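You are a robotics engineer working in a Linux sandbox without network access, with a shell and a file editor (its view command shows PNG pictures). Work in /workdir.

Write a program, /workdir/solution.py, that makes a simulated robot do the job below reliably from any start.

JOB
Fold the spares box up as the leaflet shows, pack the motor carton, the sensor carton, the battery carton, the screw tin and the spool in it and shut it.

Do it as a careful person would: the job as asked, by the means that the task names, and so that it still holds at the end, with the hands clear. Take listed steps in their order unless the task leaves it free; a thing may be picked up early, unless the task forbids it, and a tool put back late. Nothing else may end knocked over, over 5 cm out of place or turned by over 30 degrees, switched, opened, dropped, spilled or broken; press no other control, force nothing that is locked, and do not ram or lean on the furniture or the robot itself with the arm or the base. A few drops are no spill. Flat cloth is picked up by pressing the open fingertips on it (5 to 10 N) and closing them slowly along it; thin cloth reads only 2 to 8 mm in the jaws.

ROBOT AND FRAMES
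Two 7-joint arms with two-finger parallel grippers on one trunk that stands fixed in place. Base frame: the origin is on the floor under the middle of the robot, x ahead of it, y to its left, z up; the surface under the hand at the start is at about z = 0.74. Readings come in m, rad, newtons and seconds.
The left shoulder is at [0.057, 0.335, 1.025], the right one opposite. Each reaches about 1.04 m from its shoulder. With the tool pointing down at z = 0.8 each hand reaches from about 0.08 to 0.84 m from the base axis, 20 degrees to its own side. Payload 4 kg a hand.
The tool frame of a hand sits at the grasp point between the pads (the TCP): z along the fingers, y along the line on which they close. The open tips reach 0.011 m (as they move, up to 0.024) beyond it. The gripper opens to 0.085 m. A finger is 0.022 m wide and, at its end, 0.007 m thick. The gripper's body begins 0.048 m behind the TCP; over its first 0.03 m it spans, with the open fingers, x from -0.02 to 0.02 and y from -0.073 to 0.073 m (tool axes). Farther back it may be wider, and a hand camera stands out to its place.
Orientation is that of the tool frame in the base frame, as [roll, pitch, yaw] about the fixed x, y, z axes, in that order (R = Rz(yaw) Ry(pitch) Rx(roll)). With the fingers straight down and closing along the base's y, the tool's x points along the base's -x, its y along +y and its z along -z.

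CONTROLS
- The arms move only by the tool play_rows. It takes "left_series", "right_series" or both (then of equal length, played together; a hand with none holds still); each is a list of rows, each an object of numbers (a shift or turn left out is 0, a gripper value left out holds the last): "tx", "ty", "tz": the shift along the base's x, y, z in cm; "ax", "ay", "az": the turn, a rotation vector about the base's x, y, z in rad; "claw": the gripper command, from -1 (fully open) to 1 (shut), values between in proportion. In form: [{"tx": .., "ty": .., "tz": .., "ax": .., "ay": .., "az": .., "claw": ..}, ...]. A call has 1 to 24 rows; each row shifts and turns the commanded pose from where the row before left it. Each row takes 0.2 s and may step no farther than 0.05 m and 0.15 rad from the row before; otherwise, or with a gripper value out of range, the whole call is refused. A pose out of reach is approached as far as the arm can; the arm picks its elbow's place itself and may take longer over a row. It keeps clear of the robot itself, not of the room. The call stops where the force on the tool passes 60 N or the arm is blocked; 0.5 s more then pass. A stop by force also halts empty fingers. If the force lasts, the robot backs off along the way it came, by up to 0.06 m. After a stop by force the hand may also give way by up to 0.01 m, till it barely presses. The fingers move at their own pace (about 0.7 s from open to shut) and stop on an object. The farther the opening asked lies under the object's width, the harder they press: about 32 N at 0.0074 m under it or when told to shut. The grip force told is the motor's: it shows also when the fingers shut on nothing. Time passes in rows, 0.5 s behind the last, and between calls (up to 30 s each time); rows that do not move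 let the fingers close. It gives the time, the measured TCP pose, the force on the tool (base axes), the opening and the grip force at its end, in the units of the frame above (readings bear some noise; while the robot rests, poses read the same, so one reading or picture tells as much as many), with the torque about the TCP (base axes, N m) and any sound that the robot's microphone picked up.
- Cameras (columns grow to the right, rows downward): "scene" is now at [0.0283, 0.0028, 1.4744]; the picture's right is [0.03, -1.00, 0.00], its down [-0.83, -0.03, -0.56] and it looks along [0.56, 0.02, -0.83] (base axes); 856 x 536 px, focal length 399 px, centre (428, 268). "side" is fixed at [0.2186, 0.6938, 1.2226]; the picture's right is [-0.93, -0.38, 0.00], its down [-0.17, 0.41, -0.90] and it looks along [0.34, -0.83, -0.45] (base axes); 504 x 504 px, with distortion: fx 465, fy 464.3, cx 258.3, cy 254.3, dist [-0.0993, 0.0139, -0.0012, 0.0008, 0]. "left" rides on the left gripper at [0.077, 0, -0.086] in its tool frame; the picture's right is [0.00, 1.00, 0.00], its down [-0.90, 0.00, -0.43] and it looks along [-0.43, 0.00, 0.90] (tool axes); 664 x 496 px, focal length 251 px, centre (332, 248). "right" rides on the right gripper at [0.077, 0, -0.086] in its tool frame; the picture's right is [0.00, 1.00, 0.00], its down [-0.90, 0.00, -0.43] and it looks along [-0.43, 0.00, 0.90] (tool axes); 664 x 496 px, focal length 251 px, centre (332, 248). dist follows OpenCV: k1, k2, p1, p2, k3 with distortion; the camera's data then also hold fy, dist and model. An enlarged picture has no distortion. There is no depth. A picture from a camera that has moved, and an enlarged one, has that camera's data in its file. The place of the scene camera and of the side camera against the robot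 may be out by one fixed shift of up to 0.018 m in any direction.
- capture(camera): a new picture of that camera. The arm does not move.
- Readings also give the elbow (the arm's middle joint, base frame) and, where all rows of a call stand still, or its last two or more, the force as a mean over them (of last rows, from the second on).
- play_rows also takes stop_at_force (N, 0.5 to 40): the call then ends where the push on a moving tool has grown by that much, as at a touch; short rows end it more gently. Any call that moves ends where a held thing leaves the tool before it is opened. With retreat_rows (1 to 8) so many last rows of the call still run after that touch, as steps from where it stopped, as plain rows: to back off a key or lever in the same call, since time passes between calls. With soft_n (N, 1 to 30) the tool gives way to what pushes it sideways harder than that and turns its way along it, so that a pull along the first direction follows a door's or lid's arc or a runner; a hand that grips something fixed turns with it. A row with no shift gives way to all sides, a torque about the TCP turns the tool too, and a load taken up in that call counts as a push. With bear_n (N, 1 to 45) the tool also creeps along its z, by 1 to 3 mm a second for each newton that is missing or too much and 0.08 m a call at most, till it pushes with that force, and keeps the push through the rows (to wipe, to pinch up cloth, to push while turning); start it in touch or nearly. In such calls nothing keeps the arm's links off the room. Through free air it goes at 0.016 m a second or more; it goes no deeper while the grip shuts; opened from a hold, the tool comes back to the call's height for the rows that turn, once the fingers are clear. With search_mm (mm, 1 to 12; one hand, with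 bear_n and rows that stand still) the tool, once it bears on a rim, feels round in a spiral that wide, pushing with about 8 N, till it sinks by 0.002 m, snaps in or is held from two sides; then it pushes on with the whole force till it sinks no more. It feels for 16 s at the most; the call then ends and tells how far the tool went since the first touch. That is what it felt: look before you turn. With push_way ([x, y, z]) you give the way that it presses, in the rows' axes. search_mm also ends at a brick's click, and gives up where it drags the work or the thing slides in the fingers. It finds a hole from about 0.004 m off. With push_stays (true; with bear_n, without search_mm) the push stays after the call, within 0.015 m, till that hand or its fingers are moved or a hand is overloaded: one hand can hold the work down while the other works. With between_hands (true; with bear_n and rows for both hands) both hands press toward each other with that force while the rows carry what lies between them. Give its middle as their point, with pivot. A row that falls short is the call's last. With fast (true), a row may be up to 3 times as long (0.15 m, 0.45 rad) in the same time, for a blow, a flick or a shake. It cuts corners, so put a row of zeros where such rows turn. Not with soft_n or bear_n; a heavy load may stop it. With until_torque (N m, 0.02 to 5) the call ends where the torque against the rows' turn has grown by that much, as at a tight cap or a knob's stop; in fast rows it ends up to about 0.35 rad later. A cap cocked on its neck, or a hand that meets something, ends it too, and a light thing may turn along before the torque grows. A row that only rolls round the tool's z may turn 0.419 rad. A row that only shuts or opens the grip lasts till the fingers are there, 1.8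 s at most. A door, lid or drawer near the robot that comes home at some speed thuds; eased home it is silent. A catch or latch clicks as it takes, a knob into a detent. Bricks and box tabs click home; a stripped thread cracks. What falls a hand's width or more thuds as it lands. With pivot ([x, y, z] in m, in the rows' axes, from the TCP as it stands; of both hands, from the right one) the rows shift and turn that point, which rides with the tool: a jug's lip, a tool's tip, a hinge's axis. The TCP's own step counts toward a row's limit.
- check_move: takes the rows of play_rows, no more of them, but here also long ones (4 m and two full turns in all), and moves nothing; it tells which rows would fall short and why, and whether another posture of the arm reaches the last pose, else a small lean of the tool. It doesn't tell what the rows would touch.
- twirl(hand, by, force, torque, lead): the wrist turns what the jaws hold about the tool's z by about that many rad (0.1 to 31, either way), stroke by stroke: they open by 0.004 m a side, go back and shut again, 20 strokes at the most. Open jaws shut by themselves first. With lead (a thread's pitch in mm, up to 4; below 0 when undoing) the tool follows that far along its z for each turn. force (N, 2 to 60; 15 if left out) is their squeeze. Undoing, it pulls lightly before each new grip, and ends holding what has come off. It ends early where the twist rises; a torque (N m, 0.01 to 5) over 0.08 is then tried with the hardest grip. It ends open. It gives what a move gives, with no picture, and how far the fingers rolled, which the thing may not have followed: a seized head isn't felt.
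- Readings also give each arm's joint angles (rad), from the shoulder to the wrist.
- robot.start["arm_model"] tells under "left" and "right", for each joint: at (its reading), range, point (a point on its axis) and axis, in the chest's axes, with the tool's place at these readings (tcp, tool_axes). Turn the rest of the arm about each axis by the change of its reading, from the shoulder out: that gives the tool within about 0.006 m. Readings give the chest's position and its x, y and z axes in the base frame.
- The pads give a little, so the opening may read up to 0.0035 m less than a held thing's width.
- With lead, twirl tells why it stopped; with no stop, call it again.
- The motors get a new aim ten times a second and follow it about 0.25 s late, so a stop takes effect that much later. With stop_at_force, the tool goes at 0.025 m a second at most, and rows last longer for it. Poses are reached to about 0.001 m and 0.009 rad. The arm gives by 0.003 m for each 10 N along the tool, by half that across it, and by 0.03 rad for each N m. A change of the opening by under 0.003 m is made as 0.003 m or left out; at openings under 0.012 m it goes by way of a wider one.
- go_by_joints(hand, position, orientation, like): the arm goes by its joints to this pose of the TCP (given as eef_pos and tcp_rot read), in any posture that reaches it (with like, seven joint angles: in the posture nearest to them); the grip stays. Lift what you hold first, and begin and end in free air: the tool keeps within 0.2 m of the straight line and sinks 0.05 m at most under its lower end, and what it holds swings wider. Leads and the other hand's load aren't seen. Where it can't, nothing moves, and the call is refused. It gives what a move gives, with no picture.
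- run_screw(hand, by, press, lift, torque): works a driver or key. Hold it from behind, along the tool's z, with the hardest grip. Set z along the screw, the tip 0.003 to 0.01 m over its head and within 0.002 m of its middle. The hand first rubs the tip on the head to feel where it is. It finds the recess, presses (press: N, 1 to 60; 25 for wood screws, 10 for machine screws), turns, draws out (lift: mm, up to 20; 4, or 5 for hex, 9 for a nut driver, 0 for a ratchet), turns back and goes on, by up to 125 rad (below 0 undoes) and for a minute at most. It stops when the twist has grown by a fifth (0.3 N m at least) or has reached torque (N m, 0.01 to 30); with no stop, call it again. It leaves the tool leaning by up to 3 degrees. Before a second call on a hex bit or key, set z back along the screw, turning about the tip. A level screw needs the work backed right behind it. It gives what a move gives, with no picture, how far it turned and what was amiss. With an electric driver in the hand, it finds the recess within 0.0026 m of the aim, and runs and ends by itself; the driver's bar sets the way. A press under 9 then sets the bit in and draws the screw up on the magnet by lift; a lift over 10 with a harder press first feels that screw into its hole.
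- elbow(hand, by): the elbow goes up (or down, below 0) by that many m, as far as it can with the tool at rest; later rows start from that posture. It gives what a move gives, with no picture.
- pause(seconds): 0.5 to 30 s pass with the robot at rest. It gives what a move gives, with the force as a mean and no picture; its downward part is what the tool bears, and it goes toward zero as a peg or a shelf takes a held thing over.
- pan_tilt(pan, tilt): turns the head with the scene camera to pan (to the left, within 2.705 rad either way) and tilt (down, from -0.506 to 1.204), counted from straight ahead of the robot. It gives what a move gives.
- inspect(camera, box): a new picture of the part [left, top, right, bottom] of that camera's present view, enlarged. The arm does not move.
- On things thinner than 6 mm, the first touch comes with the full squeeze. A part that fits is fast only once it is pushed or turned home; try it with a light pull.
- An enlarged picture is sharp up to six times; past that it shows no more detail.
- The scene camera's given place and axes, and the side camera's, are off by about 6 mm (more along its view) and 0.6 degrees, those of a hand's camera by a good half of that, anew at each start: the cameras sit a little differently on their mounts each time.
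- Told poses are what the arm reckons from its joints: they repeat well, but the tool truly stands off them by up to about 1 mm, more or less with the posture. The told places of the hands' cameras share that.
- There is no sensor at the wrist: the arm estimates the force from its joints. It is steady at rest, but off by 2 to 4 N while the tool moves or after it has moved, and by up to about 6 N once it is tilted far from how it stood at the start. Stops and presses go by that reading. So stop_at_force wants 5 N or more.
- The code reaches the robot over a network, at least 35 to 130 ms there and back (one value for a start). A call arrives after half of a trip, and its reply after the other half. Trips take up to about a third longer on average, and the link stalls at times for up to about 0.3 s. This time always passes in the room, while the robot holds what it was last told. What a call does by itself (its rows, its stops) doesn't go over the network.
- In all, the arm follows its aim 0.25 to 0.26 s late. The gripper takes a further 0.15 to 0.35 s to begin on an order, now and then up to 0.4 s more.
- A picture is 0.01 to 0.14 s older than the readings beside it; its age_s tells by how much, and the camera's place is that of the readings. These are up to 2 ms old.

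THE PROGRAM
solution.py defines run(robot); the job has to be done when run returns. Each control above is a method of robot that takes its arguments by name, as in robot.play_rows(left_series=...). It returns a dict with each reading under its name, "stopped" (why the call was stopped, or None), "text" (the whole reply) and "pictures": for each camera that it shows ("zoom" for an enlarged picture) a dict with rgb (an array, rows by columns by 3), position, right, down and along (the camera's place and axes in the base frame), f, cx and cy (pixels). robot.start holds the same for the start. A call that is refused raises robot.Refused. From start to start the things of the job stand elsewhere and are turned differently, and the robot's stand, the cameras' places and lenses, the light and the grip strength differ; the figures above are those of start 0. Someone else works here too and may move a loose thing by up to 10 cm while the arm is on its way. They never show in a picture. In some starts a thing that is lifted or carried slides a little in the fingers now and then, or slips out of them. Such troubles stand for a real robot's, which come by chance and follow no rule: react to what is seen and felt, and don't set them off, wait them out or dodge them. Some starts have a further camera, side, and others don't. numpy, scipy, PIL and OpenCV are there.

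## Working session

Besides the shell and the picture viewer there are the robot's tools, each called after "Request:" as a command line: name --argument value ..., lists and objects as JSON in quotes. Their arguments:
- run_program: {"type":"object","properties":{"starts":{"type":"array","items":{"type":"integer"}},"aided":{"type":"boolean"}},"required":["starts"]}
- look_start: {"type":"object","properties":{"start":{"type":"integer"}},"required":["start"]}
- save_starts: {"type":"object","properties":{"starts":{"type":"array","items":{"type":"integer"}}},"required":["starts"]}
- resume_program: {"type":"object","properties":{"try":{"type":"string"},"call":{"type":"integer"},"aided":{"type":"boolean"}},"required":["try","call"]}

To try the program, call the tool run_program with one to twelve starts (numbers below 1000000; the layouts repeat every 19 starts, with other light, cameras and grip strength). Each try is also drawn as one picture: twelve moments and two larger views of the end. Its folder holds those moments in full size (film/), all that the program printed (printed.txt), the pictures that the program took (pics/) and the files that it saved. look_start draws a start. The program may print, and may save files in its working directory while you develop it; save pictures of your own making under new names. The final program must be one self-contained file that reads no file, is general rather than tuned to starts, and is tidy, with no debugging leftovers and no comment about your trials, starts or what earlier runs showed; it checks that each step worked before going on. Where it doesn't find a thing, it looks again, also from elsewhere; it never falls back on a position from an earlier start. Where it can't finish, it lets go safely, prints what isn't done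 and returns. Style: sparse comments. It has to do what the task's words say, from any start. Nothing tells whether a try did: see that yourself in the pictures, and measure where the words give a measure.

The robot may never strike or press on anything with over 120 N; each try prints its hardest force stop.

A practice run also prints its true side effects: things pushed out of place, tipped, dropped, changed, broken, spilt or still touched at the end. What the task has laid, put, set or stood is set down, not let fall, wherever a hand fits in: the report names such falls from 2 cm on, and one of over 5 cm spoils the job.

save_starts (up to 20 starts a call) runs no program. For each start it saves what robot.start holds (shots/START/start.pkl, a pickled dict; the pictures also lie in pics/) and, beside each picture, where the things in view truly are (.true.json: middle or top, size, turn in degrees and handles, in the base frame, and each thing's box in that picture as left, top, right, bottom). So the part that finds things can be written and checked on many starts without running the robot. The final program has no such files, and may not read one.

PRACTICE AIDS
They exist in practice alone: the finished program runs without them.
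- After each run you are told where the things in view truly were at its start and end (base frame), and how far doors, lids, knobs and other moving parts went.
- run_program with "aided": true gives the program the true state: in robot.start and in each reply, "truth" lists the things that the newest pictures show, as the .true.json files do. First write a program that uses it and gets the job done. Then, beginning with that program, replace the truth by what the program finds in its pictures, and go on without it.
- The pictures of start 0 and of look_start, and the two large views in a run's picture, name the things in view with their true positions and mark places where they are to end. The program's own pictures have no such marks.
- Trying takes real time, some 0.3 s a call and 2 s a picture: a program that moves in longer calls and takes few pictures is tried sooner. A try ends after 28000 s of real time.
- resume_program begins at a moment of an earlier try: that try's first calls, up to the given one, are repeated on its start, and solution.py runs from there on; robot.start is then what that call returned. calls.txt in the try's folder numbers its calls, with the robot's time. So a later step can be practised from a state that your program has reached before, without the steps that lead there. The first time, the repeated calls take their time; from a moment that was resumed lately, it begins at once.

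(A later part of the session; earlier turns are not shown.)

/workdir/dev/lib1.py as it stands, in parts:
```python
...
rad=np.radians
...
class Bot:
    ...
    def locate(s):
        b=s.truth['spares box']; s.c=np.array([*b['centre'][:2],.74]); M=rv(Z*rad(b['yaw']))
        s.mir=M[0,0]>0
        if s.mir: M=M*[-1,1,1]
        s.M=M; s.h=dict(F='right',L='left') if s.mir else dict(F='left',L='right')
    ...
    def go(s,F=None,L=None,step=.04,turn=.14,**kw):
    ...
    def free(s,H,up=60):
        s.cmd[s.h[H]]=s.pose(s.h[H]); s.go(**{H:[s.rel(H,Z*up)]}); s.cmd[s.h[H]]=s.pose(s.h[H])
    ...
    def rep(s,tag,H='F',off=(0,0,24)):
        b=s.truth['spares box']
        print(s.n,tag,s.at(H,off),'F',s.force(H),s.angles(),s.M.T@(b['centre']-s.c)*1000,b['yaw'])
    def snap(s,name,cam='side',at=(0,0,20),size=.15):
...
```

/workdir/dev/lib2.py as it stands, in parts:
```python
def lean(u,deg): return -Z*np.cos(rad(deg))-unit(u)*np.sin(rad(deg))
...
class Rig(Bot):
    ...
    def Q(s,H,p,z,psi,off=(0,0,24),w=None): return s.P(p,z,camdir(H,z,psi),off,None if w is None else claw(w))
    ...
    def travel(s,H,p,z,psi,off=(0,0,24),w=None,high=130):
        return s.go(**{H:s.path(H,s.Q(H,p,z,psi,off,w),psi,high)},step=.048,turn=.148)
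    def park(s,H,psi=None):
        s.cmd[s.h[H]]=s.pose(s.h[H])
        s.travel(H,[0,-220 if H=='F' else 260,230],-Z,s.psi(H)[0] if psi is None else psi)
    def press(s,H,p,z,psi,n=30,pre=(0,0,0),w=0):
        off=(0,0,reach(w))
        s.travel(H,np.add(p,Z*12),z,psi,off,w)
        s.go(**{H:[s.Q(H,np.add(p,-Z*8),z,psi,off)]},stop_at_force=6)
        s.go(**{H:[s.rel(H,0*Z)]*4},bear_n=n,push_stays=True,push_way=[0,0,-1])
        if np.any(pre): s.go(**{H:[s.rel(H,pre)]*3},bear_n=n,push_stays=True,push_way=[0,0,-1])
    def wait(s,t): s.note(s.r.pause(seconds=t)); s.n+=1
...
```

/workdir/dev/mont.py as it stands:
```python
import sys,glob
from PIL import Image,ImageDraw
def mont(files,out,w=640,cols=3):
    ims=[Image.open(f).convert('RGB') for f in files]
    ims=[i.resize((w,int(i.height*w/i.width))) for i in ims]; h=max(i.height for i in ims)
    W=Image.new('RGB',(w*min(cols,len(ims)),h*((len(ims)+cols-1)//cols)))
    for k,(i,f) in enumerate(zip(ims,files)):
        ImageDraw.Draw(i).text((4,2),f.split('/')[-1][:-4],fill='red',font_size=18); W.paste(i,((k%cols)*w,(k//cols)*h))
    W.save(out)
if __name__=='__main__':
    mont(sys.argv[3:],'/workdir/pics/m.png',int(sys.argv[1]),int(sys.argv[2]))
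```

```bash
cd /workdir; for f in e8 e9 e15 e17 e18 e19 e20; do echo "#### $f"; cat dev/$f.py; done
```

```text
#### e8
def run(robot):
    B=Rig(robot); B.cmd['left']=B.pose('left')
    u=-Y; nose=(0,u*42.5,11)
    Q=lambda s,h,lam:B.Q('F',u*s+Z*h,lean(u,lam),0,nose)
    B.go(F=[Q(190,40,45),Q(190,7,45)])
    for k in ((165,7,45),(150,7,45),(138,8,45),(128,9,45),(120,11,45)):
        B.go(F=[Q(*k)],step=.007); B.rep('under','F',nose)
    B.snap('a',at=(0,-100,30),size=.12)
    def pol(a,lam,r=40,off=1.5):
        a=rad(a); return Q(76.7+r*np.cos(a)+off*np.sin(a),1.5+r*np.sin(a)-off*np.cos(a),lam)
    for k in((25,42),(40,36),(55,30),(70,25),(85,22),(95,20)):
        B.go(F=[pol(*k)],step=.007); B.rep('up','F',nose)
        if k[0]==55: B.snap('b',at=(0,-80,40),size=.12)
    B.snap('c',at=(0,-80,40),size=.12)
#### e9
def run(robot):
    B=Rig(robot); B.cmd['left']=B.pose('left')
    u=-Y; nose=(0,u*42.5,11)
    Q=lambda s,h,lam:B.Q('F',u*s+Z*h,lean(u,lam),0,nose)
    B.wait(6)
    B.go(F=[Q(95,40,20),Q(115,35,20),Q(135,40,20),Q(145,110,25)],step=.015); B.rep('free','F',nose)
    def K(s,h,w,lam): return B.Q('F',u*s+Z*h,lean(u,lam),0,(0,-u*w/2,reach(w)),w)
    B.go(F=[K(100,135,60,25),K(150,125,60,25),K(150,76,60,25)])
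    for k in ((115,77,60,25),(90,81,60,25),(66,80,60,25),(48,69,60,25),(40,51,58,25),(41,41,45,22),(48,29,34,17),(56,22,24,10),(62,19,16,4),(68,17,9,0),(68,17,0,0)):
        B.go(F=[K(*k)]*2,step=.007); B.rep('over','F',(0,-u*k[2]/2,reach(k[2]))); print('   w',B.last['left_width'],B.last['left_finger_force'])
        if k[0] in(48,62): B.snap('c%d'%k[1],at=(0,-80,40),size=.12)
    B.wait(3)
    B.go(F=[B.rel('F',0*Z,claw(40))]*4); B.rep('open')
    B.free('F',70); B.rep('end')
    B.snap('d',at=(0,-80,40),size=.12)
#### e15
def fine(B,tag=''): print(B.n,tag,' '.join('%s=%.1f'%(n[11:],t['now']) for n,t in B.truth.items() if 'now' in t and n in B.fresh and abs(t['now'])>5 and 'ear' not in n),'w',B.last['left_width'],'F',B.at('F'),B.force('F'),'L',B.at('L'),B.force('L'))
def run(robot):
    B=Rig(robot)
    B.free('L',40)
    z=lean(Y,45); corner=(0,-Y*7,24)
    B.go(L=[B.Q('L',[-66,10,45],z,0,corner),B.Q('L',[-66,-58,22],z,0,corner)])
    B.go(L=[B.Q('L',[-66,-58,0],z,0,corner)],stop_at_force=6)
    B.go(L=[B.rel('L',0*Z)]*4,bear_n=25,push_stays=True,push_way=[0,0,-1]); fine(B,'held')
    B.go(F=[B.rel('F',0*Z,claw(45))]*4); fine(B,'open')
    B.free('F',60); fine(B,'up')
    B.go(F=[B.rel('F',0*Z,1)]*4)
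    B.snap('a',at=(0,-80,40),size=.12)
    for h in(60,52,48,44,40,36,32):
        B.go(F=[B.Q('F',[10,-72,h],-Z,0)]*2,step=.007); fine(B,'press')
    B.cmd['right']=B.pose('right')
    B.go(L=[B.rel('L',Z*2)]*2); fine(B,'lift')
    for i in range(6):
        B.go(L=[B.rel('L',-Y*4)]*2); fine(B,'push')
    B.snap('b',at=(0,-80,40),size=.12)
    B.go(L=[B.rel('L',Y*30+Z*10)]*2); fine(B,'L off')
    B.free('F',60); fine(B,'F off')
    B.snap('c',at=(0,-80,40),size=.12)
#### e17
def fine(B,tag=''): print(B.n,tag,' '.join('%s=%.1f'%(n[11:],t['now']) for n,t in B.truth.items() if 'now' in t and n in B.fresh and abs(t['now'])>5 and 'ear' not in n and 'side' not in n),'w',B.last['left_width'],B.last['left_finger_force'],'F',B.at('F'),B.force('F'))
def run(robot):
    B=Rig(robot); B.wait(5); fine(B)
    B.go(F=[B.rel('F',Z*40)]); fine(B,'off'); B.go(F=[B.rel('F',X*10,claw(50))]*3); B.cmd['left']=B.pose('left')
    K=lambda s,h,w:B.Q('F',[20,-s,h],-Z,0,(0,0,reach(w)),w)
    B.go(F=[K(66,65,50),K(66,16,50)]); fine(B,'down')
    for s,w in((67,36),(69,28),(71,20),(72,16),(73,12),(73.2,0)):
        B.go(F=[K(s,16,w)]*3); fine(B,'shut')
    for h in(12,8,4,0):
        B.go(F=[K(73.2,h,0)]*2); fine(B,'drag')
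    B.go(F=[K(73.2,14,30)]*3); fine(B,'open')
    B.snap('b',at=(0,-80,40),size=.12)
#### e18
def fine(B,tag=''): print(B.n,tag,' '.join('%s=%.1f'%(n[11:],t['now']) for n,t in B.truth.items() if 'now' in t and n in B.fresh and abs(t['now'])>5 and 'ear' not in n and 'side' not in n),'w',B.last['left_width'],B.last['left_finger_force'],'F',B.at('F'),B.force('F'))
def run(robot):
    B=Rig(robot); print(list(robot.start))
    B.go(F=[B.rel('F',Z*70)]); fine(B,'off')
    B.go(L=[B.rel('L',Z*14+X*4),B.rel('L',Z*30+X*30+Y*10),B.rel('L',Z*100+X*30+Y*10)]); fine(B,'L off')
    B.go(F=[B.Q('F',[20,-72,70],-Z,0,w=0)]*3)
    for h in(52,48,44,40,36,32):
        r=B.go(F=[B.Q('F',[20,-72,h],-Z,0)]*2,step=.007); fine(B,'press')
    print(r['text'][-300:],list(r))
    B.go(F=[B.rel('F',Z*70)]); fine(B,'off')
    B.park('F',0); B.park('L',0); fine(B)
    B.snap('b',at=(0,-80,40),size=.12); B.snap('c','scene',at=(0,-40,20),size=.14)
#### e19
def flat(B,H,root,u,n,psi,top,hold=10,push=14):
    root=np.array(root,float); nose=(0,u*42.5,11)
    z=lean(u,3); Q=lambda s,h:B.Q(H,root+u*s+Z*h,z,psi,nose)
    B.travel(H,root+u*(n+7)+Z*10,z,psi,nose,85)
    B.go(**{H:[Q(n+7,-5)]},stop_at_force=6); z0=B.at(H,nose)[2]
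    way=[Q(s,z0-1) for s in(n-1,n-push/2-1,n-push-1)]
    for a in (5,12,20,28,36,44,52): way.append(Q(-2+(n-push+1)*np.cos(rad(a)),z0+1+(n-7)*np.sin(rad(a))))
    B.go(**{H:way}); B.rep('lifted',H,nose); B.wait(2)
    B.go(**{H:[Q(n+10,n-10)]}); B.rep('free',H,nose); B.locate()
    z=lean(u,20)
    def pol(a,r=.7*n,off=1.5):
        a=rad(a); return Q(r*np.cos(a)+off*np.sin(a),1.5+r*np.sin(a)-off*np.cos(a))
    B.go(**{H:[Q(n+10,5),Q(n-4,5)]+[pol(a) for a in np.linspace(20,top,13)]},step=.012); B.wait(hold); B.rep('held',H,nose)
    B.go(**{H:[pol(a) for a in np.linspace(140,60,6)]},step=.012); B.rep('rest',H,nose)
    B.free(H,70)
def run(robot):
    B=Rig(robot)
    B.press('F',[-20,140,3],lean(-Y,35),0,36,pre=Y*6); B.locate()
    flat(B,'L',[20,267.7,0],Y,39.3,0,170,push=11)
    B.free('F',20); B.park('L',270)
    for sg in(1,-1):
        B.press('F',[0,148,3],lean(-Y,30),0,36,pre=X*sg*5); B.locate()
        flat(B,'L',[sg*87.1,222,0],X*sg,40,270,150,push=11)
        B.free('F',20)
    B.park('F',0); B.park('L',0); B.rep('end')
    B.snap('b',at=(0,120,30),size=.2); B.snap('c','scene',at=(0,100,20),size=.22)
#### e20
def raise_lid(B):
    u=Y; nose=(0,u*42.5,11); H='L'
    B.press('F',[0,0,3],lean(-Y,25),0,30,pre=Y*4); B.locate()
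    Q=lambda s,h,lam:B.Q(H,u*s+Z*h,lean(u,lam),0,nose)
    def pol(a,r,lam,off=1.5):
        a=rad(a); return Q(76.7+r*np.cos(a)+off*np.sin(a),1.5+r*np.sin(a)-off*np.cos(a),lam)
    B.travel(H,u*277+Z*10,lean(u,3),0,nose,85)
    B.go(L=[Q(277,-5,3)],stop_at_force=6); z0=B.at(H,nose)[2]
    B.go(L=[Q(268,z0-1,3),Q(262,z0-1,3)]); B.rep('push',H,nose)
    for a,r,lam in((3,185,3),(8,185,6),(15,184,12),(25,182,18),(35,180,24),(50,176,30),(65,172,30),(80,170,25),(92,170,20)):
        B.go(L=[pol(a,r,lam)],step=.015); B.rep('up',H,nose)
    B.snap('a',at=(0,80,80),size=.2)
    B.go(L=[Q(76.7-120*np.sin(rad(a))+2,49.5+120*np.cos(rad(a)),20) for a in(10,20,28)],step=.015); B.wait(8); B.rep('over',H,nose)
    B.go(L=[Q(76.7,170,20),pol(70,172,25),pol(50,176,30),pol(45,210,30)],step=.02); B.rep('rest',H,nose)
    B.free('L',60); B.free('F',20); B.park('F',270); B.park('L',0); B.rep('parked')
    B.snap('b',at=(0,80,60),size=.2)
def shut(B):
    B.locate()
    z=lean(-Y,35); front=(-11,0,11)
    B.travel('F',[0,-90,38],z,270,front,85); B.go(F=[B.Q('F',[0,-78.5,38],z,270,front)],step=.007); B.rep('back','F',front)
    tip=(0,-Y*46,11); nose=(0,Y*42.5,11)
    I=lambda s,h,lam:B.Q('L',[0,s,h],lean(Y,lam),0,tip)
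    O=lambda s,h,lam:B.Q('L',[0,s,h],lean(Y,lam),0,nose)
    B.travel('L',[0,230,200],lean(Y,45),0,tip,85,high=220)
    B.go(L=[I(190,115,45)])
    for k in((150,115,45),(115,122,45),(82,124,45),(55,121,47),(38,113,50)):
        B.go(L=[I(*k)],step=.012); B.rep('push','L',tip)
    for k in((79,40,50),(78,36,42),(78,32,35),(78,29,28),(78,27,22),(78,25,18),(77,22,17),(77,18,17)):
        B.go(L=[O(*k)]*2,step=.007,turn=.06); B.rep('shut','L',tip); print('      ',B.force('L'))
        if k[2]==28: B.snap('c',at=(0,0,50),size=.16)
    B.wait(8)
    B.go(L=[O(78,25,22),O(85,32,30)],step=.007,turn=.06); B.rep('ease','L',tip)
    B.free('L',70); B.rep('off'); B.go(F=[B.rel('F',-Y*20)]); B.park('F'); B.park('L'); B.rep('end')
    B.snap('d',at=(0,0,40),size=.16)
def run(robot):
    B=Rig(robot); B.angles=lambda:' '.join('%s=%.0f'%(''.join(w[0] for w in n[11:].split()),t['now']) for n,t in B.truth.items() if 'now' in t and n in B.fresh and ('lid' in n or 'back' in n))
    raise_lid(B); shut(B)
```

View /workdir/start0/pics/000_scene.png

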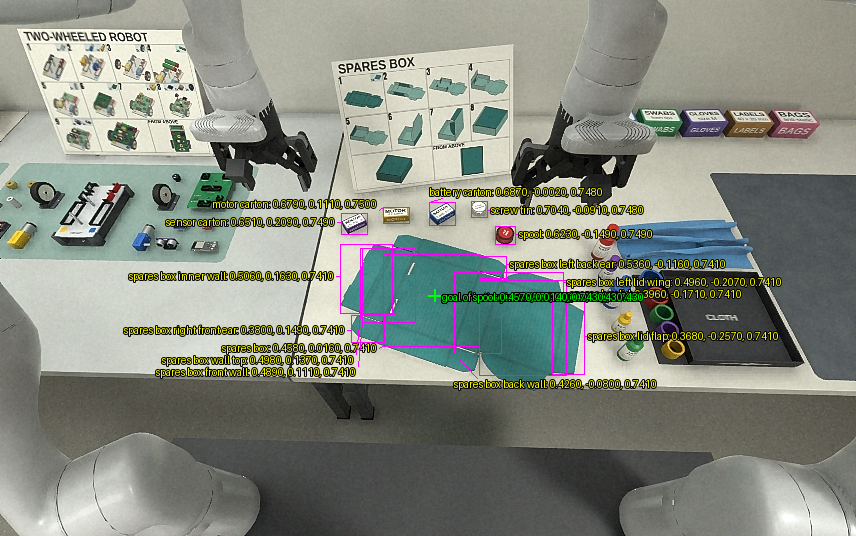

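```bash
cd /workdir; ls pics runs runs/029_start3; cat runs/029_start3/printed.txt | head -60; cat runs/029_start3/calls.txt | tail -60 | cut -c1-110
```

```text
pics:
m.png
ov0.png
ov12.png
ov18.png
ov6.png
rect0.png

runs:
002_start0
003_start3
004_start3
005_start3
006_start3
007_start3
008_start3
009_start3
010_start3
011_start3
012_start3
013_start3
014_start3
015_start3
016_start3
017_start3
018_start3
019_start3
020_start3
021_start3
022_start11
022_start7
022_start8
023_start3
024_start3
025_start3
026_start3
027_start3
028_start3
029_start3

runs/029_start3:
a.png
b.png
c.png
calls.txt
d.png
film
film.png
pics
printed.txt
solution.py
7 push [  0.1 268.3  -0.2] F [1.1 9.4 5.6] lf=100 rlw=86 l=-0 [0. 0. 1.] -174.0
8 up [  0.7 267.8   8.2] F [-0.1  9.5  0. ] lf=100 rlw=86 l=2 [0. 0. 1.] -174.0
9 up [  0.  266.1  24.8] F [-1.   9.2  1.2] lf=100 rlw=86 l=5 [0. 0. 1.] -174.0
10 up [  0.3 261.1  47. ] F [-0.3  7.7  1.7] lf=100 rlw=86 l=10 [0. 0. 1.] -174.0
11 up [  0.4 247.9  77.2] F [4.4 9.2 2.6] lf=100 rlw=86 l=21 [0. 0. 1.] -174.0
12 up [  0.1 227.7 104.3] F [0.3 5.  0.3] lf=100 l=36 lbe=87 [0. 0. 1.] -174.0
13 up [  0.5 190.8 135.3] F [ 1.3  2.  -1.6] lf=100 l=49 lbe=87 [0. 0. 1.] -174.0
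14 up [  0.4 151.9 155.3] F [ 2.5  0.9 -0.5] rbe=89 lbe=87 bw=-0 [0. 0. 1.] -174.0
15 up [ -0.1 108.2 167.7] F [ 0.1  1.4 -0.4] rbe=89 lbe=87 bw=0 [0. 0. 1.] -174.0
16 up [  0.6  73.4 170.1] F [0.9 2.3 0.3] rbe=89 lbe=87 bw=0 [0. 0. 1.] -174.0
  !! 19 ['right hand out of reach, approached as far as the arm can: row 4 (row 4: the arm would meet the other arm; short by 0.006 m and 0.0 rad)']
20 over [  0.1  37.2 163.4] F [1.2 4.5 5. ] rbe=89 lbe=87 bw=0 [-1.   0.1  1. ] -174.0
21 rest [  0.7 225.  145.9] F [ 0.5  1.8 -1.9] rbe=89 lbe=87 bw=0 [-1.   0.1  1. ] -174.0
26 parked [  -1.2 -221.2  229.5] F [ 1.1 -1.5 -0.8] lf=100 rlw=86 llw=82 l=17 [ 0.9 -1.1  1. ] -174.0
29 back [ -1.6 -79.4  37.1] F [ 0.2  0.1 -0.6] lf=100 rbe=89 lbe=87 [0. 0. 1.] -174.0
32 push [ -0.6 150.1 115.2] F [ 0.8  3.3 -2.3] lf=103 rlw=86 llw=82 l=12 bw=0 [-0.1 -1.   2. ] -174.0
33 push [ -0.5 115.1 122.6] F [ 0.7  2.1 -0.4] lf=100 rlw=86 llw=82 l=16 bw=0 [-0.1 -1.   2. ] -174.0
34 push [ -0.2  82.4 123.7] F [1.  2.8 0.5] rlw=86 l=16 rbe=89 lbe=87 bw=0 [-0.1 -1.   1. ] -174.0
35 push [ -0.1  55.1 120.7] F [ 1.   1.2 -1.2] l=16 rbe=89 lbe=87 bw=0 [-0.1 -1.   1. ] -174.0
36 push [ -0.3  38.2 112.8] F [ 0.2  2.1 -0.8] rbe=89 lbe=87 bw=0 [-0.1 -1.   1. ] -174.0
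37 shut [ -0.3  22.8 108.3] F [ 0.4  2.8 -0.7] rbe=89 lbe=87 bw=0 [-0.1 -1.   1. ] -174.0
       [ 0.4  2.8 -0.7]
38 shut [-0.1 12.6 95.6] F [ 0.7  1.6 -0.6] rbe=89 lbe=87 bw=0 [-0.1 -1.   1. ] -174.0
       [ 0.7  1.6 -0.6]
39 shut [-0.8  6.2 83.2] F [-0.3  1.7  0.6] rbe=89 lbe=87 bw=0 [-0.1 -1.   1. ] -174.0
       [-0.3  1.7  0.6]
40 shut [-0.3  0.  71.4] F [ 1.1  2.4 -1.9] rbe=89 lbe=87 bw=0 [-0.1 -1.   1. ] -174.0
       [ 1.1  2.4 -1.9]
42 shut [-0.6 -4.4 60.3] F [ 0.7  2.7 -0.3] rbe=89 lbe=87 bw=0 [-0.1 -1.   1. ] -174.0
       [ 0.7  2.7 -0.3]
43 shut [-0.7 -5.7 52.9] F [-0.4  2.9 -0.4] rbe=89 lbe=87 bw=0 [-0.1 -1.   1. ] -174.0
       [-0.4  2.9 -0.4]
44 shut [ 0.1 -7.3 48.7] F [ 1.1  1.3 -0.1] rbe=89 lbe=87 bw=0 [-0.1 -1.   1. ] -174.0
       [ 1.1  1.3 -0.1]
45 shut [ 0.2 -7.4 44.4] F [1.4 2.1 1.3] rbe=89 lbe=87 bw=0 [-0.1 -1.   1. ] -174.0
       [1.4 2.1 1.3]
47 ease [-0.4  8.1 76.6] F [ 0.6  1.6 -2.2] rbe=89 lbe=87 bw=0 [-0.1 -1.   1. ] -174.0
48 off [ -1.1 -81.2  20.1] F [-0.5  1.2  0.4] rbe=89 lbe=87 bw=0 [-0.1 -1.   1. ] -174.0
51 end [   0.1 -219.4  230.1] F [ 2.   0.5 -1.7] lf=100 rlw=86 llw=82 l=16 [-0.1 -1.   1. ] -174.0
196 406.8 s play_rows
197 417.3 s pause
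198 419.1 s play_rows
199 420.1 s play_rows
200 420.8 s play_rows
201 423.8 s play_rows
202 429.9 s play_rows
203 433.1 s play_rows
204 435.6 s play_rows
205 436.8 s play_rows
206 438.1 s play_rows
207 439.3 s play_rows
208 442.2 s play_rows
209 443.7 s play_rows
210 444.7 s play_rows
211 445.4 s play_rows
212 446.4 s play_rows
213 447.4 s play_rows
214 448.5 s play_rows
215 449.7 s play_rows
216 451.0 s play_rows
217 453.1 s play_rows
218 454.5 s play_rows
219 455.8 s play_rows
220 455.9 s capture
221 456.0 s inspect
222 457.5 s play_rows
223 466.0 s pause
224 469.7 s play_rows
225 470.9 s play_rows
226 471.6 s play_rows
227 477.0 s play_rows
228 480.5 s play_rows
229 482.4 s play_rows
230 482.5 s inspect
231 485.0 s play_rows
232 485.9 s play_rows
233 488.2 s play_rows
234 489.4 s play_rows
235 491.5 s play_rows
236 492.7 s play_rows
237 493.8 s play_rows
238 495.0 s play_rows
239 495.9 s play_rows
240 497.3 s play_rows
241 498.7 s play_rows
242 500.0 s play_rows
243 501.4 s play_rows
244 501.5 s inspect
245 502.8 s play_rows
246 503.9 s play_rows
247 504.9 s play_rows
248 505.9 s play_rows
249 514.4 s pause
250 516.0 s play_rows
251 517.1 s play_rows
252 517.9 s play_rows
253 520.2 s play_rows
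254 522.4 s play_rows
255 522.4 s inspect
```

View /workdir/pics/rect0.png

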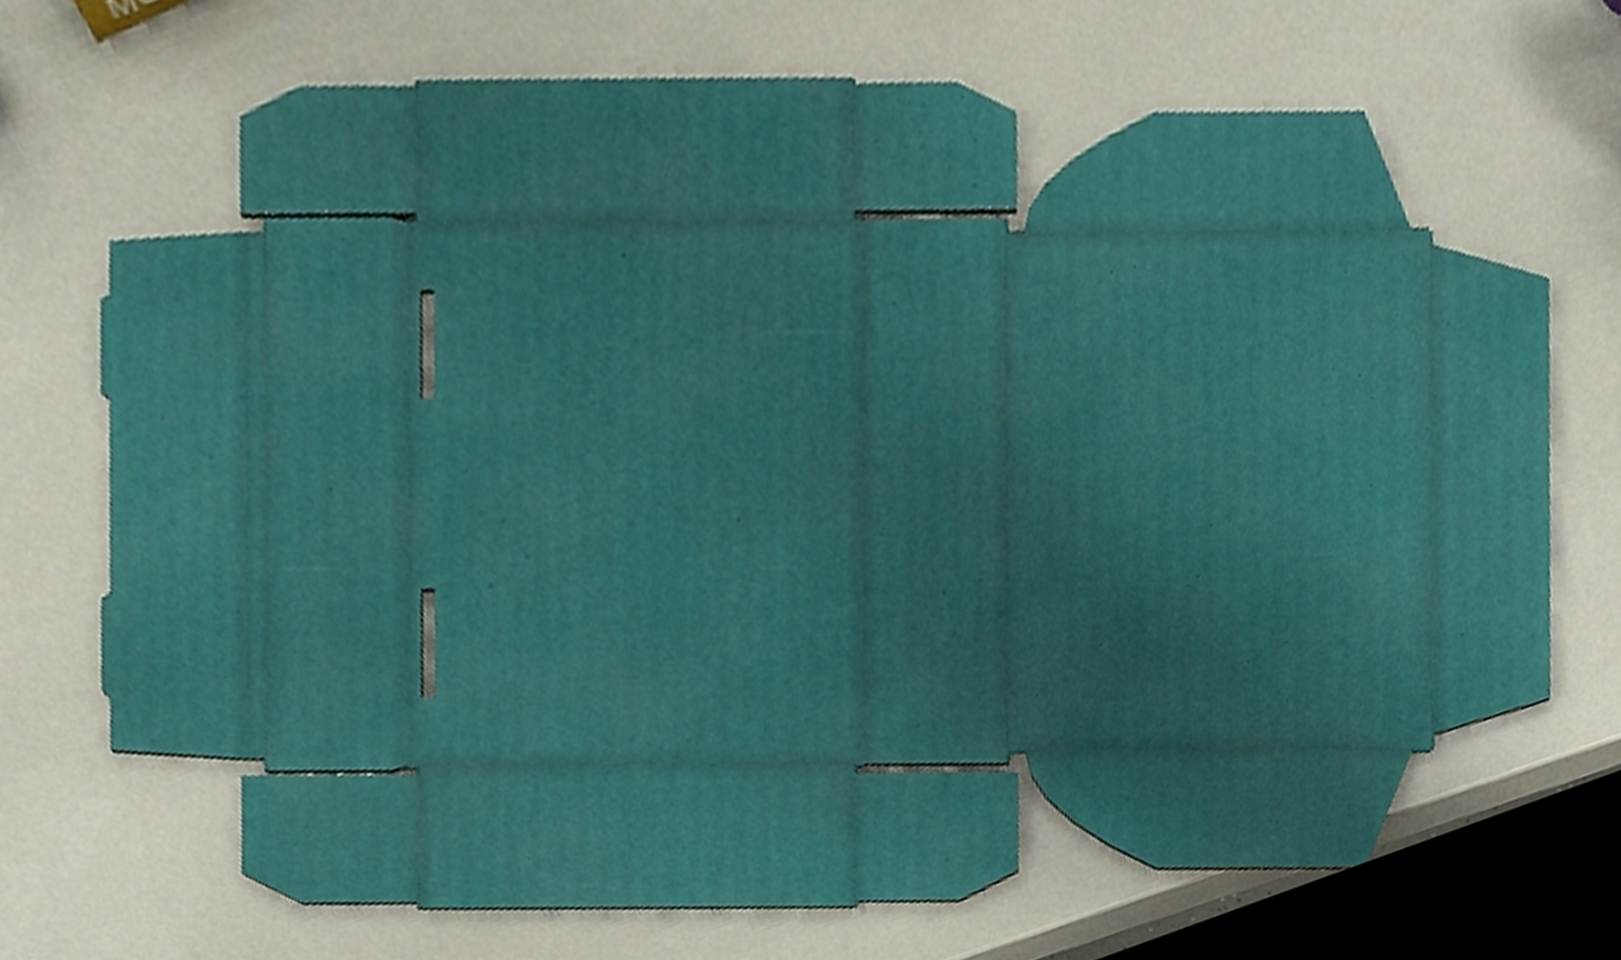

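```bash
cd /workdir; python3 dev/mont.py 700 2 runs/029_start3/a.png runs/029_start3/b.png runs/028_start3/b.png runs/028_start3/c.png; ls runs/029_start3/film runs/029_start3/pics
```

```text
runs/029_start3/film:
00_304s.png
01_320s.png
02_338s.png
03_356s.png
04_382s.png
05_402s.png
06_424s.png
07_446s.png
08_471s.png
09_496s.png
10_522s.png
11_522s.png

runs/029_start3/pics:
268_side.json
268_side.png
269_zoom.json
269_zoom.png
279_zoom.json
279_zoom.png
294_zoom.json
294_zoom.png
306_zoom.json
306_zoom.png
```

View /workdir/pics/m.png

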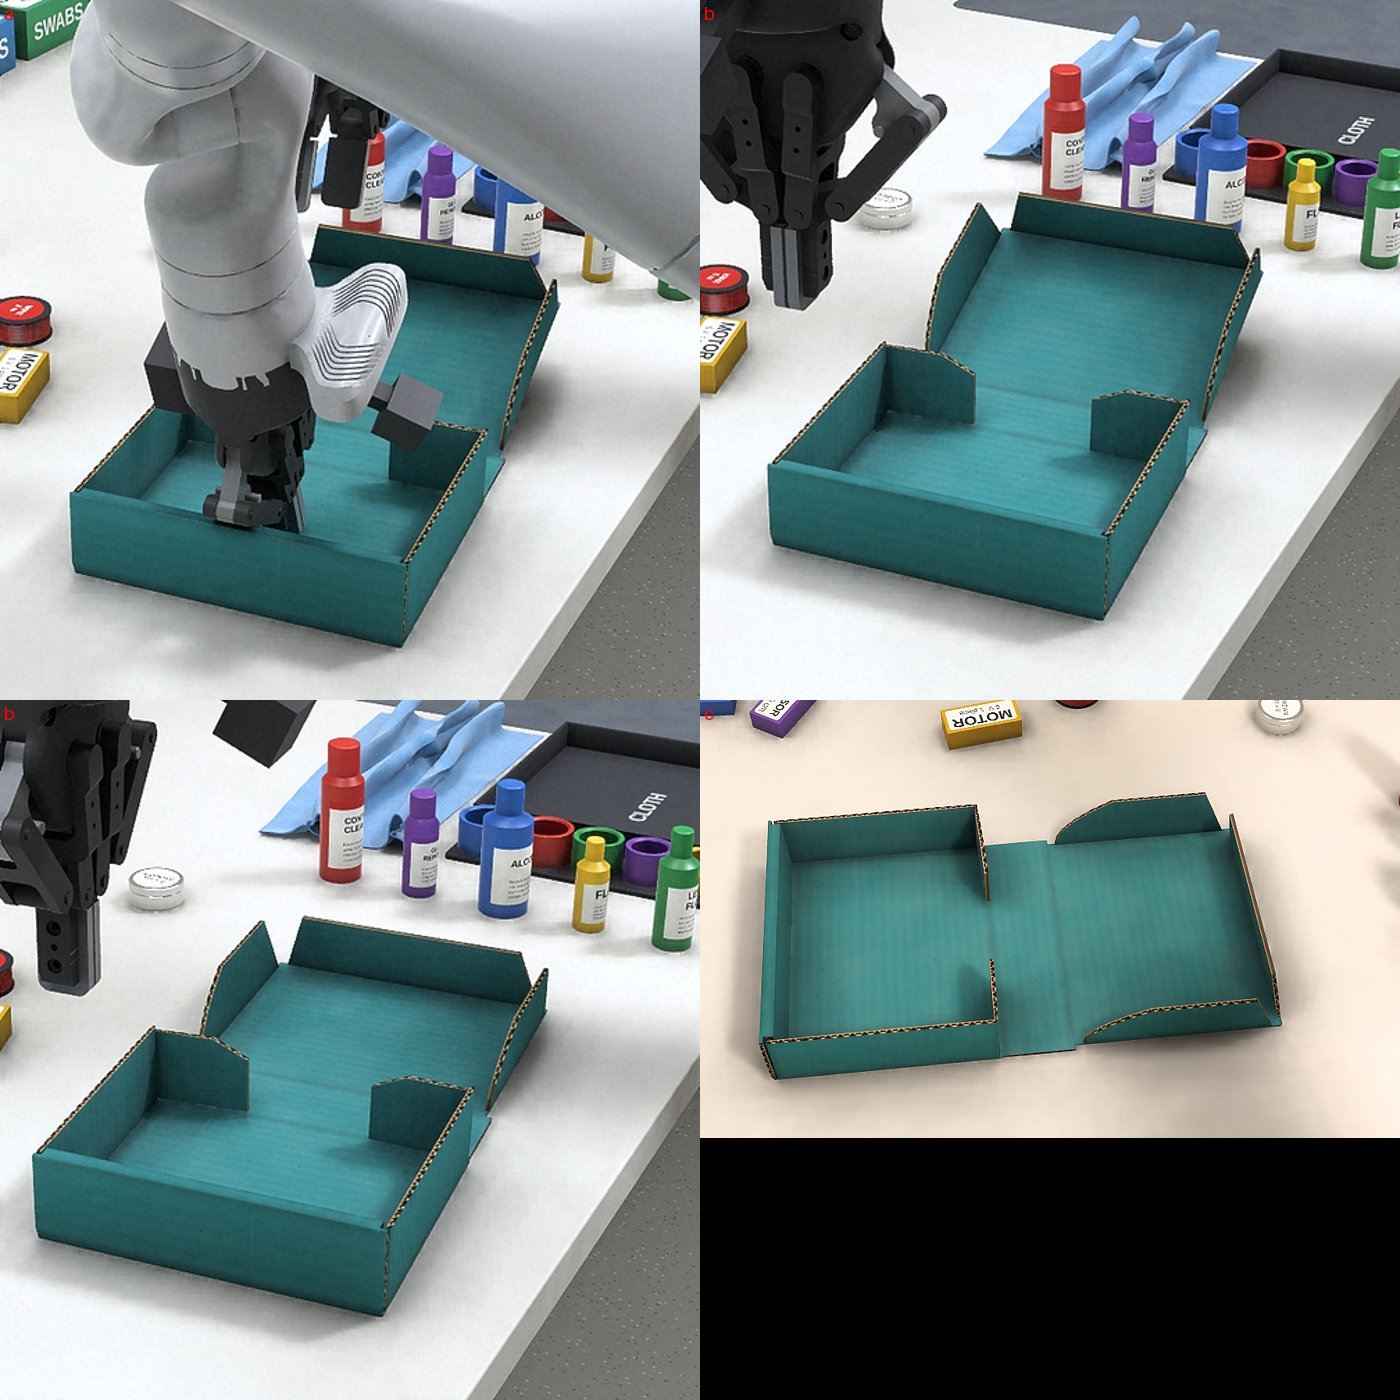

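```bash
cd /workdir; cat > dev/e21.py <<'E'
def crease_back(B,top=55):
    B.press('F',[0,-15,3],lean(-Y,25),0,30); B.locate()
    def G(a,w=None,out=0):
        g=10+a*.5; z=lean(-Y,g)
        root=np.array([0,76.7+191.3*np.cos(rad(a)),1.5+191.3*np.sin(rad(a))])
        return B.Q('L',root-z*(12+out),z,0,w=w)
    z=lean(-Y,10)
    B.travel('L',[0,267.7-62*np.sin(rad(10)),62],z,0,w=30)
    B.go(L=[G(0)]); B.go(L=[G(0,0)]); B.rep('pinched','L'); print(B.last['right_width'])
    for a in (5,10,20,30,40,top):
        B.go(L=[G(a)],step=.015); B.rep('up','L')
    B.wait(8); B.snap('a',at=(0,120,80),size=.2)
    B.go(L=[G(45),G(35),G(30)],step=.015); B.rep('down','L')
    B.go(L=[G(30,40)]); B.rep('open','L'); B.go(L=[G(30,40,60)]); B.rep('out','L')
def T(B,s,h,lam,w=None): return B.Q('L',[0,s,h],lean(Y,lam),0,(0,-Y*5,24),w)
def back(a,r,off=1.5):
    a=rad(a); return 76.7+r*np.cos(a)+off*np.sin(a),1.5+r*np.sin(a)-off*np.cos(a)
def raise_back(B,a0=30):
    B.travel('L',[0,*back(a0,215,25)],lean(Y,55),0,(0,-Y*5,24),0,high=220)
    B.go(L=[T(B,*back(a0,172,18),55)]); B.rep('under','L')
    for a,r in((a0+8,172),(50,170),(62,165),(75,155),(85,140),(91,130)):
        B.go(L=[T(B,*back(a,r),55)],step=.015); B.rep('up','L')
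def run(robot):
    B=Rig(robot); B.angles=lambda:' '.join('%s=%.0f'%(''.join(w[0] for w in n[11:].split()),t['now']) for n,t in B.truth.items() if 'now' in t and n in B.fresh and ('lid' in n or 'back w' in n))
    crease_back(B)
    raise_back(B); B.wait(10); B.snap('b',at=(0,80,80),size=.2)
    B.go(L=[T(B,*back(a,r),55) for a,r in((75,155),(62,170),(48,175),(45,215))],step=.02); B.rep('rest','L')
    B.free('F',20); B.park('F',270); B.free('L',100); B.park('L',0); B.rep('parked')
    B.snap('c',at=(0,80,60),size=.2)
E
cat dev/lib1.py dev/lib2.py dev/e21.py > solution.py
```

```text
(no output)
```

Request:
resume_program --try "028_start3" --call 203 --aided true

```text
start 3: the program ran to its end; ended at 503 s after 35 calls; force stops 0; side effects: none; picture: runs/030_start3/film.png
truly, at the start (base frame, m): spares box middle [0.549, 0.092, 0.741], turned -168.0 degrees; motor carton middle [0.756, 0.037, 0.75], turned 105.0 degrees; spares box inside top [0.55, 0.091, 0.743], turned -168.0 degrees; sensor carton middle [0.778, 0.203, 0.749], turned 153.0 degrees; battery carton middle [0.803, 0.264, 0.748], turned -177.0 degrees; screw tin middle [0.769, -0.209, 0.748], turned 179.0 degrees; spool middle [0.803, -0.042, 0.749], turned 91.0 degrees; alcohol bottle middle [0.553, -0.308, 0.786], turned -90.0 degrees; spares box right lid wing middle [0.488, -0.125, 0.741], turned to 0.0 degrees (shut 90.0, open 0.0); flux bottle middle [0.492, -0.308, 0.772], turned -90.0 degrees; lens fluid bottle middle [0.435, -0.308, 0.781], turned -90.0 degrees; spares box lid flap middle [0.61, -0.189, 0.741], turned to 0.0 degrees (shut 90.0, open 0.0); glue remover bottle middle [0.615, -0.308, 0.777], turned -90.0 degrees; spares box lid middle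 [0.591, -0.1, 0.741], turned to 0.0 degrees (shut 90.0, open 0.0); contact cleaner bottle middle [0.675, -0.308, 0.79], turned -90.0 degrees; spares box right back ear middle [0.458, -0.03, 0.741], turned to 0.0 degrees (shut 90.0, open 0.0)
truly, at the end (base frame, m): spares box middle [0.533, 0.102, 0.741], turned -174.0 degrees; motor carton middle [0.756, 0.037, 0.75], turned 105.0 degrees; spares box inside top [0.533, 0.101, 0.743], turned -174.0 degrees; sensor carton middle [0.778, 0.203, 0.749], turned 153.0 degrees; battery carton middle [0.803, 0.264, 0.748], turned -177.0 degrees; screw tin middle [0.769, -0.209, 0.748], turned 179.0 degrees; spool middle [0.803, -0.042, 0.749], turned 91.0 degrees; spares box lid flap middle [0.559, -0.145, 0.818], turned to 100.0 degrees (shut 90.0, open 0.0); spares box lid middle [0.553, -0.087, 0.779], turned to -0.4 degrees (shut 90.0, open 0.0); spares box right lid wing middle [0.465, -0.093, 0.797], turned to 85.5 degrees (shut 90.0, open 0.0); spares box left lid wing middle [0.642, -0.075, 0.797], turned to 82.3 degrees (shut 90.0, open 0.0); spares box wall top middle [0.526, 0.176, 0.789], turned to 93.4 degrees (shut 90.0, open 0.0); alcohol bottle middle [0.553, -0.308, 0.786], turned -90.0 degrees; spares box front wall middle [0.525, 0.179, 0.766], turned to 89.4 degrees (shut 90.0, open 0.0); spares box inner wall middle [0.526, 0.172, 0.765], turned to 85.7 degrees (shut 90.0, open 0.0); glue remover bottle middle [0.615, -0.308, 0.777], turned -90.0 degrees
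truly, parts that move: spares box right lid wing turns from 90 (shut) to 0 (open) degrees: 0 at the start, 0 to 85.5 on the way, 85.5 at the end; spares box lid flap turns from 90 (shut) to 0 (open) degrees: 0 at the start, 0 to 130.6 on the way, 100 at the end; spares box lid turns from 90 (shut) to 0 (open) degrees: 0 at the start, -0.9 to 13.2 on the way, -0.4 at the end; spares box right back ear turns from 90 (shut) to 0 (open) degrees: 0 at the start, 0 to 89.2 on the way, 89.2 at the end; spares box wall top turns from 90 (shut) to 0 (open) degrees: 87.7 at the start, 87.7 to 94.5 on the way, 93.4 at the end; spares box left lid wing turns from 90 (shut) to 0 (open) degrees: 82.3 at the start, 82.3 to 82.3 on the way, 82.3 at the end; spares box front wall turns from 90 (shut) to 0 (open) degrees: 89.4 at the start, 89.4 to 90.5 on the way, 89.4 at the end; spares box inner wall turns from 90 (shut) to 0 (open) degrees: 91.4 at the start, 85.6 to 91.4 on the way, 85.7 at the end
6 pinched [ -0.2 265.   14.4] F [ 0.9 -0.2  0.4] lf=99 rlw=86 llw=82 l=0 [0. 0. 1.] -174.0
0.0027
7 up [ -0.6 263.6  30.8] F [ 1.1 -1.5 -0.9] lf=96 rlw=86 llw=82 l=2 [0. 0. 2.] -174.0
8 up [ -0.9 260.8  47.7] F [ 0.3 -2.6 -0.8] lf=94 rlw=86 llw=82 l=5 [0. 0. 2.] -174.0
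9 up [ -0.8 252.5  77.8] F [-1.6  2.2  0.3] lf=90 rlw=86 llw=82 l=8 [0. 0. 3.] -174.0
10 up [ -0.3 237.4 107.5] F [-2.2  2.8  0.7] lf=84 rlw=86 llw=82 l=13 [0. 0. 3.] -174.0
11 up [  0.1 216.7 134.5] F [-0.1  1.3  0.9] lf=78 l=13 [0. 0. 2.] -174.0
12 up [  0.1 178.6 168. ] F [0.4 3.  0.1] lf=70 l=13 [0. 0. 2.] -174.0
16 down [ -0.1 236.2 108.1] F [-2.1 -1.   0.9] lf=85 rlw=86 llw=82 l=3 [-1.1 -0.9  2. ] -174.0
17 open [  0.5 237.1 107.9] F [0.1 0.2 0.8] lf=85 l=-0 [-1.1 -0.9  1. ] -174.0
18 out [ -0.4 211.9 162.8] F [0.7 2.2 1. ] lf=85 bw=18 [-1.1 -0.9  1. ] -174.0
20 under [ -0.2 238.8  68.3] F [1.5 3.3 0.4] lf=131 rlw=86 llw=82 l=-1 [-1.1 -0.9  1. ] -174.0
21 up [ -0.1 216.2 102.5] F [ 1.1  2.9 -2.3] lf=102 rlw=86 l=-0 [-1.1 -0.9  1. ] -174.0
22 up [ -0.2 190.4 127.2] F [ 1.2  1.8 -1.4] lf=100 l=-0 [-1.1 -0.9  1. ] -174.0
23 up [ -0.2 159.  142.5] F [ 0.7  1.2 -0.8] lf=100 l=-0 [-1.1 -0.9  1. ] -174.0
24 up [ -0.4 121.4 146.7] F [ 1.9  2.1 -2.3] l=-0 bw=19 [-1.1 -0.9  1. ] -174.0
25 up [ -0.1  94.4 136.8] F [ 1.   2.3 -0.5] l=-0 bw=19 [-1.1 -0.9  1. ] -174.0
26 up [ -0.6  79.4 127.6] F [ 0.5  1.9 -0.1] l=-0 bw=19 [-1.1 -0.9  1. ] -174.0
29 rest [ -0.  233.2 148.7] F [ 0.5  2.1 -1.2] lf=100 bw=19 [-1.1 -0.9  1. ] -174.0
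34 parked [  -1.6 -218.1  229.3] F [-0.6  0.3 -0.7] lf=100 rlw=86 llw=82 l=-0 [ 0.8 -2.1  1. ] -174.0
```

```bash
cd /workdir; python3 dev/mont.py 600 3 runs/030_start3/a.png runs/030_start3/b.png runs/030_start3/c.png
```

```text
(no output)
```

View /workdir/pics/m.png

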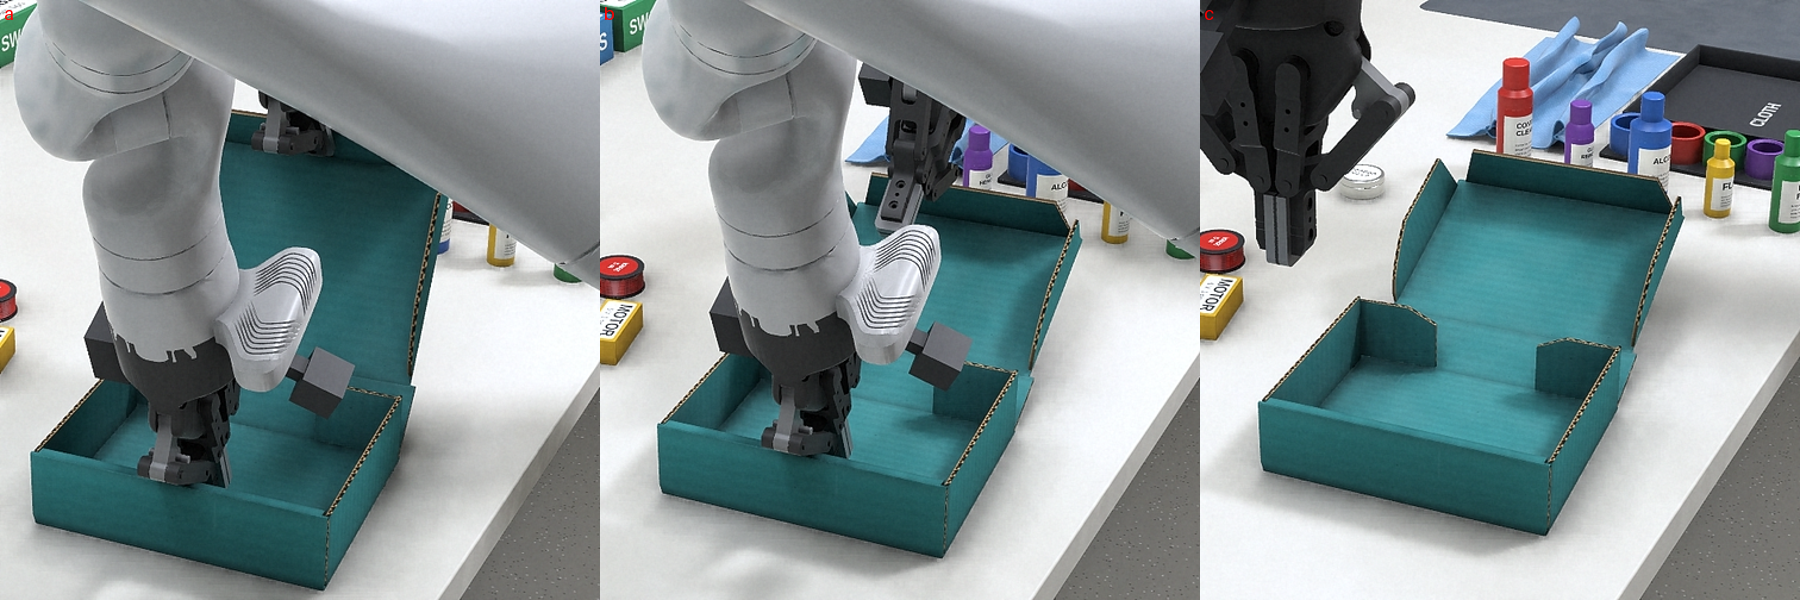

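```bash
cd /workdir; cat > dev/e22.py <<'E'
def back(a,r,off=1.5):
    a=rad(a); return 76.7+r*np.cos(a)+off*np.sin(a),1.5+r*np.sin(a)-off*np.cos(a)
def crease_back(B,top=42):
    B.press('F',[0,-15,3],lean(-Y,25),0,30); B.locate()
    def G(a,w=None,out=0):
        z=lean(-Y,10+a*.75)
        return B.Q('L',np.array([0,*back(a,192,0)])-z*(12+out),z,0,w=w)
    z=lean(-Y,10)
    B.travel('L',[0,267.7-62*np.sin(rad(10)),62],z,0,w=30)
    B.go(L=[G(0)]); B.go(L=[G(0,0)]); B.rep('pinched','L')
    B.go(L=[G(a) for a in(5,10,20,30,top)],step=.015); B.rep('up','L')
    B.wait(4)
    B.go(L=[G(30),G(20)],step=.015); B.rep('down','L')
    B.go(L=[G(20,40)]); B.go(L=[G(20,40,60)]); B.rep('out','L')
def raise_back(B):
    nose=(0,Y*42.5,11); Q=lambda s,h,lam:B.Q('L',[0,s,h],lean(Y,lam),0,nose)
    B.travel('L',[0,285,120],lean(Y,45),0,nose,85,high=170)
    B.go(L=[Q(280,22,45),Q(252,22,45)]); B.rep('under','L',nose)
    for a,r,lam in((14,170,45),(25,168,45),(40,166,45),(55,164,42),(70,160,38),(85,155,33),(95,150,30)):
        B.go(L=[Q(*back(a,r),lam)],step=.015); B.rep('up','L',nose)
    B.wait(10); B.snap('b',at=(0,80,80),size=.2)
    B.go(L=[Q(*back(a,r),lam) for a,r,lam in((80,158,35),(65,164,40),(50,168,45),(42,172,45),(40,215,45))],step=.02); B.rep('rest','L',nose)
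def run(robot):
    B=Rig(robot); B.angles=lambda:' '.join('%s=%.0f'%(''.join(w[0] for w in n[11:].split()),t['now']) for n,t in B.truth.items() if 'now' in t and n in B.fresh and ('lid' in n or 'back w' in n))
    crease_back(B)
    raise_back(B)
    B.free('F',20); B.park('F',270); B.free('L',100); B.park('L',0); B.rep('parked')
    B.snap('c',at=(0,80,60),size=.2)
E
cat dev/lib1.py dev/lib2.py dev/e22.py > solution.py
```

```text
(no output)
```

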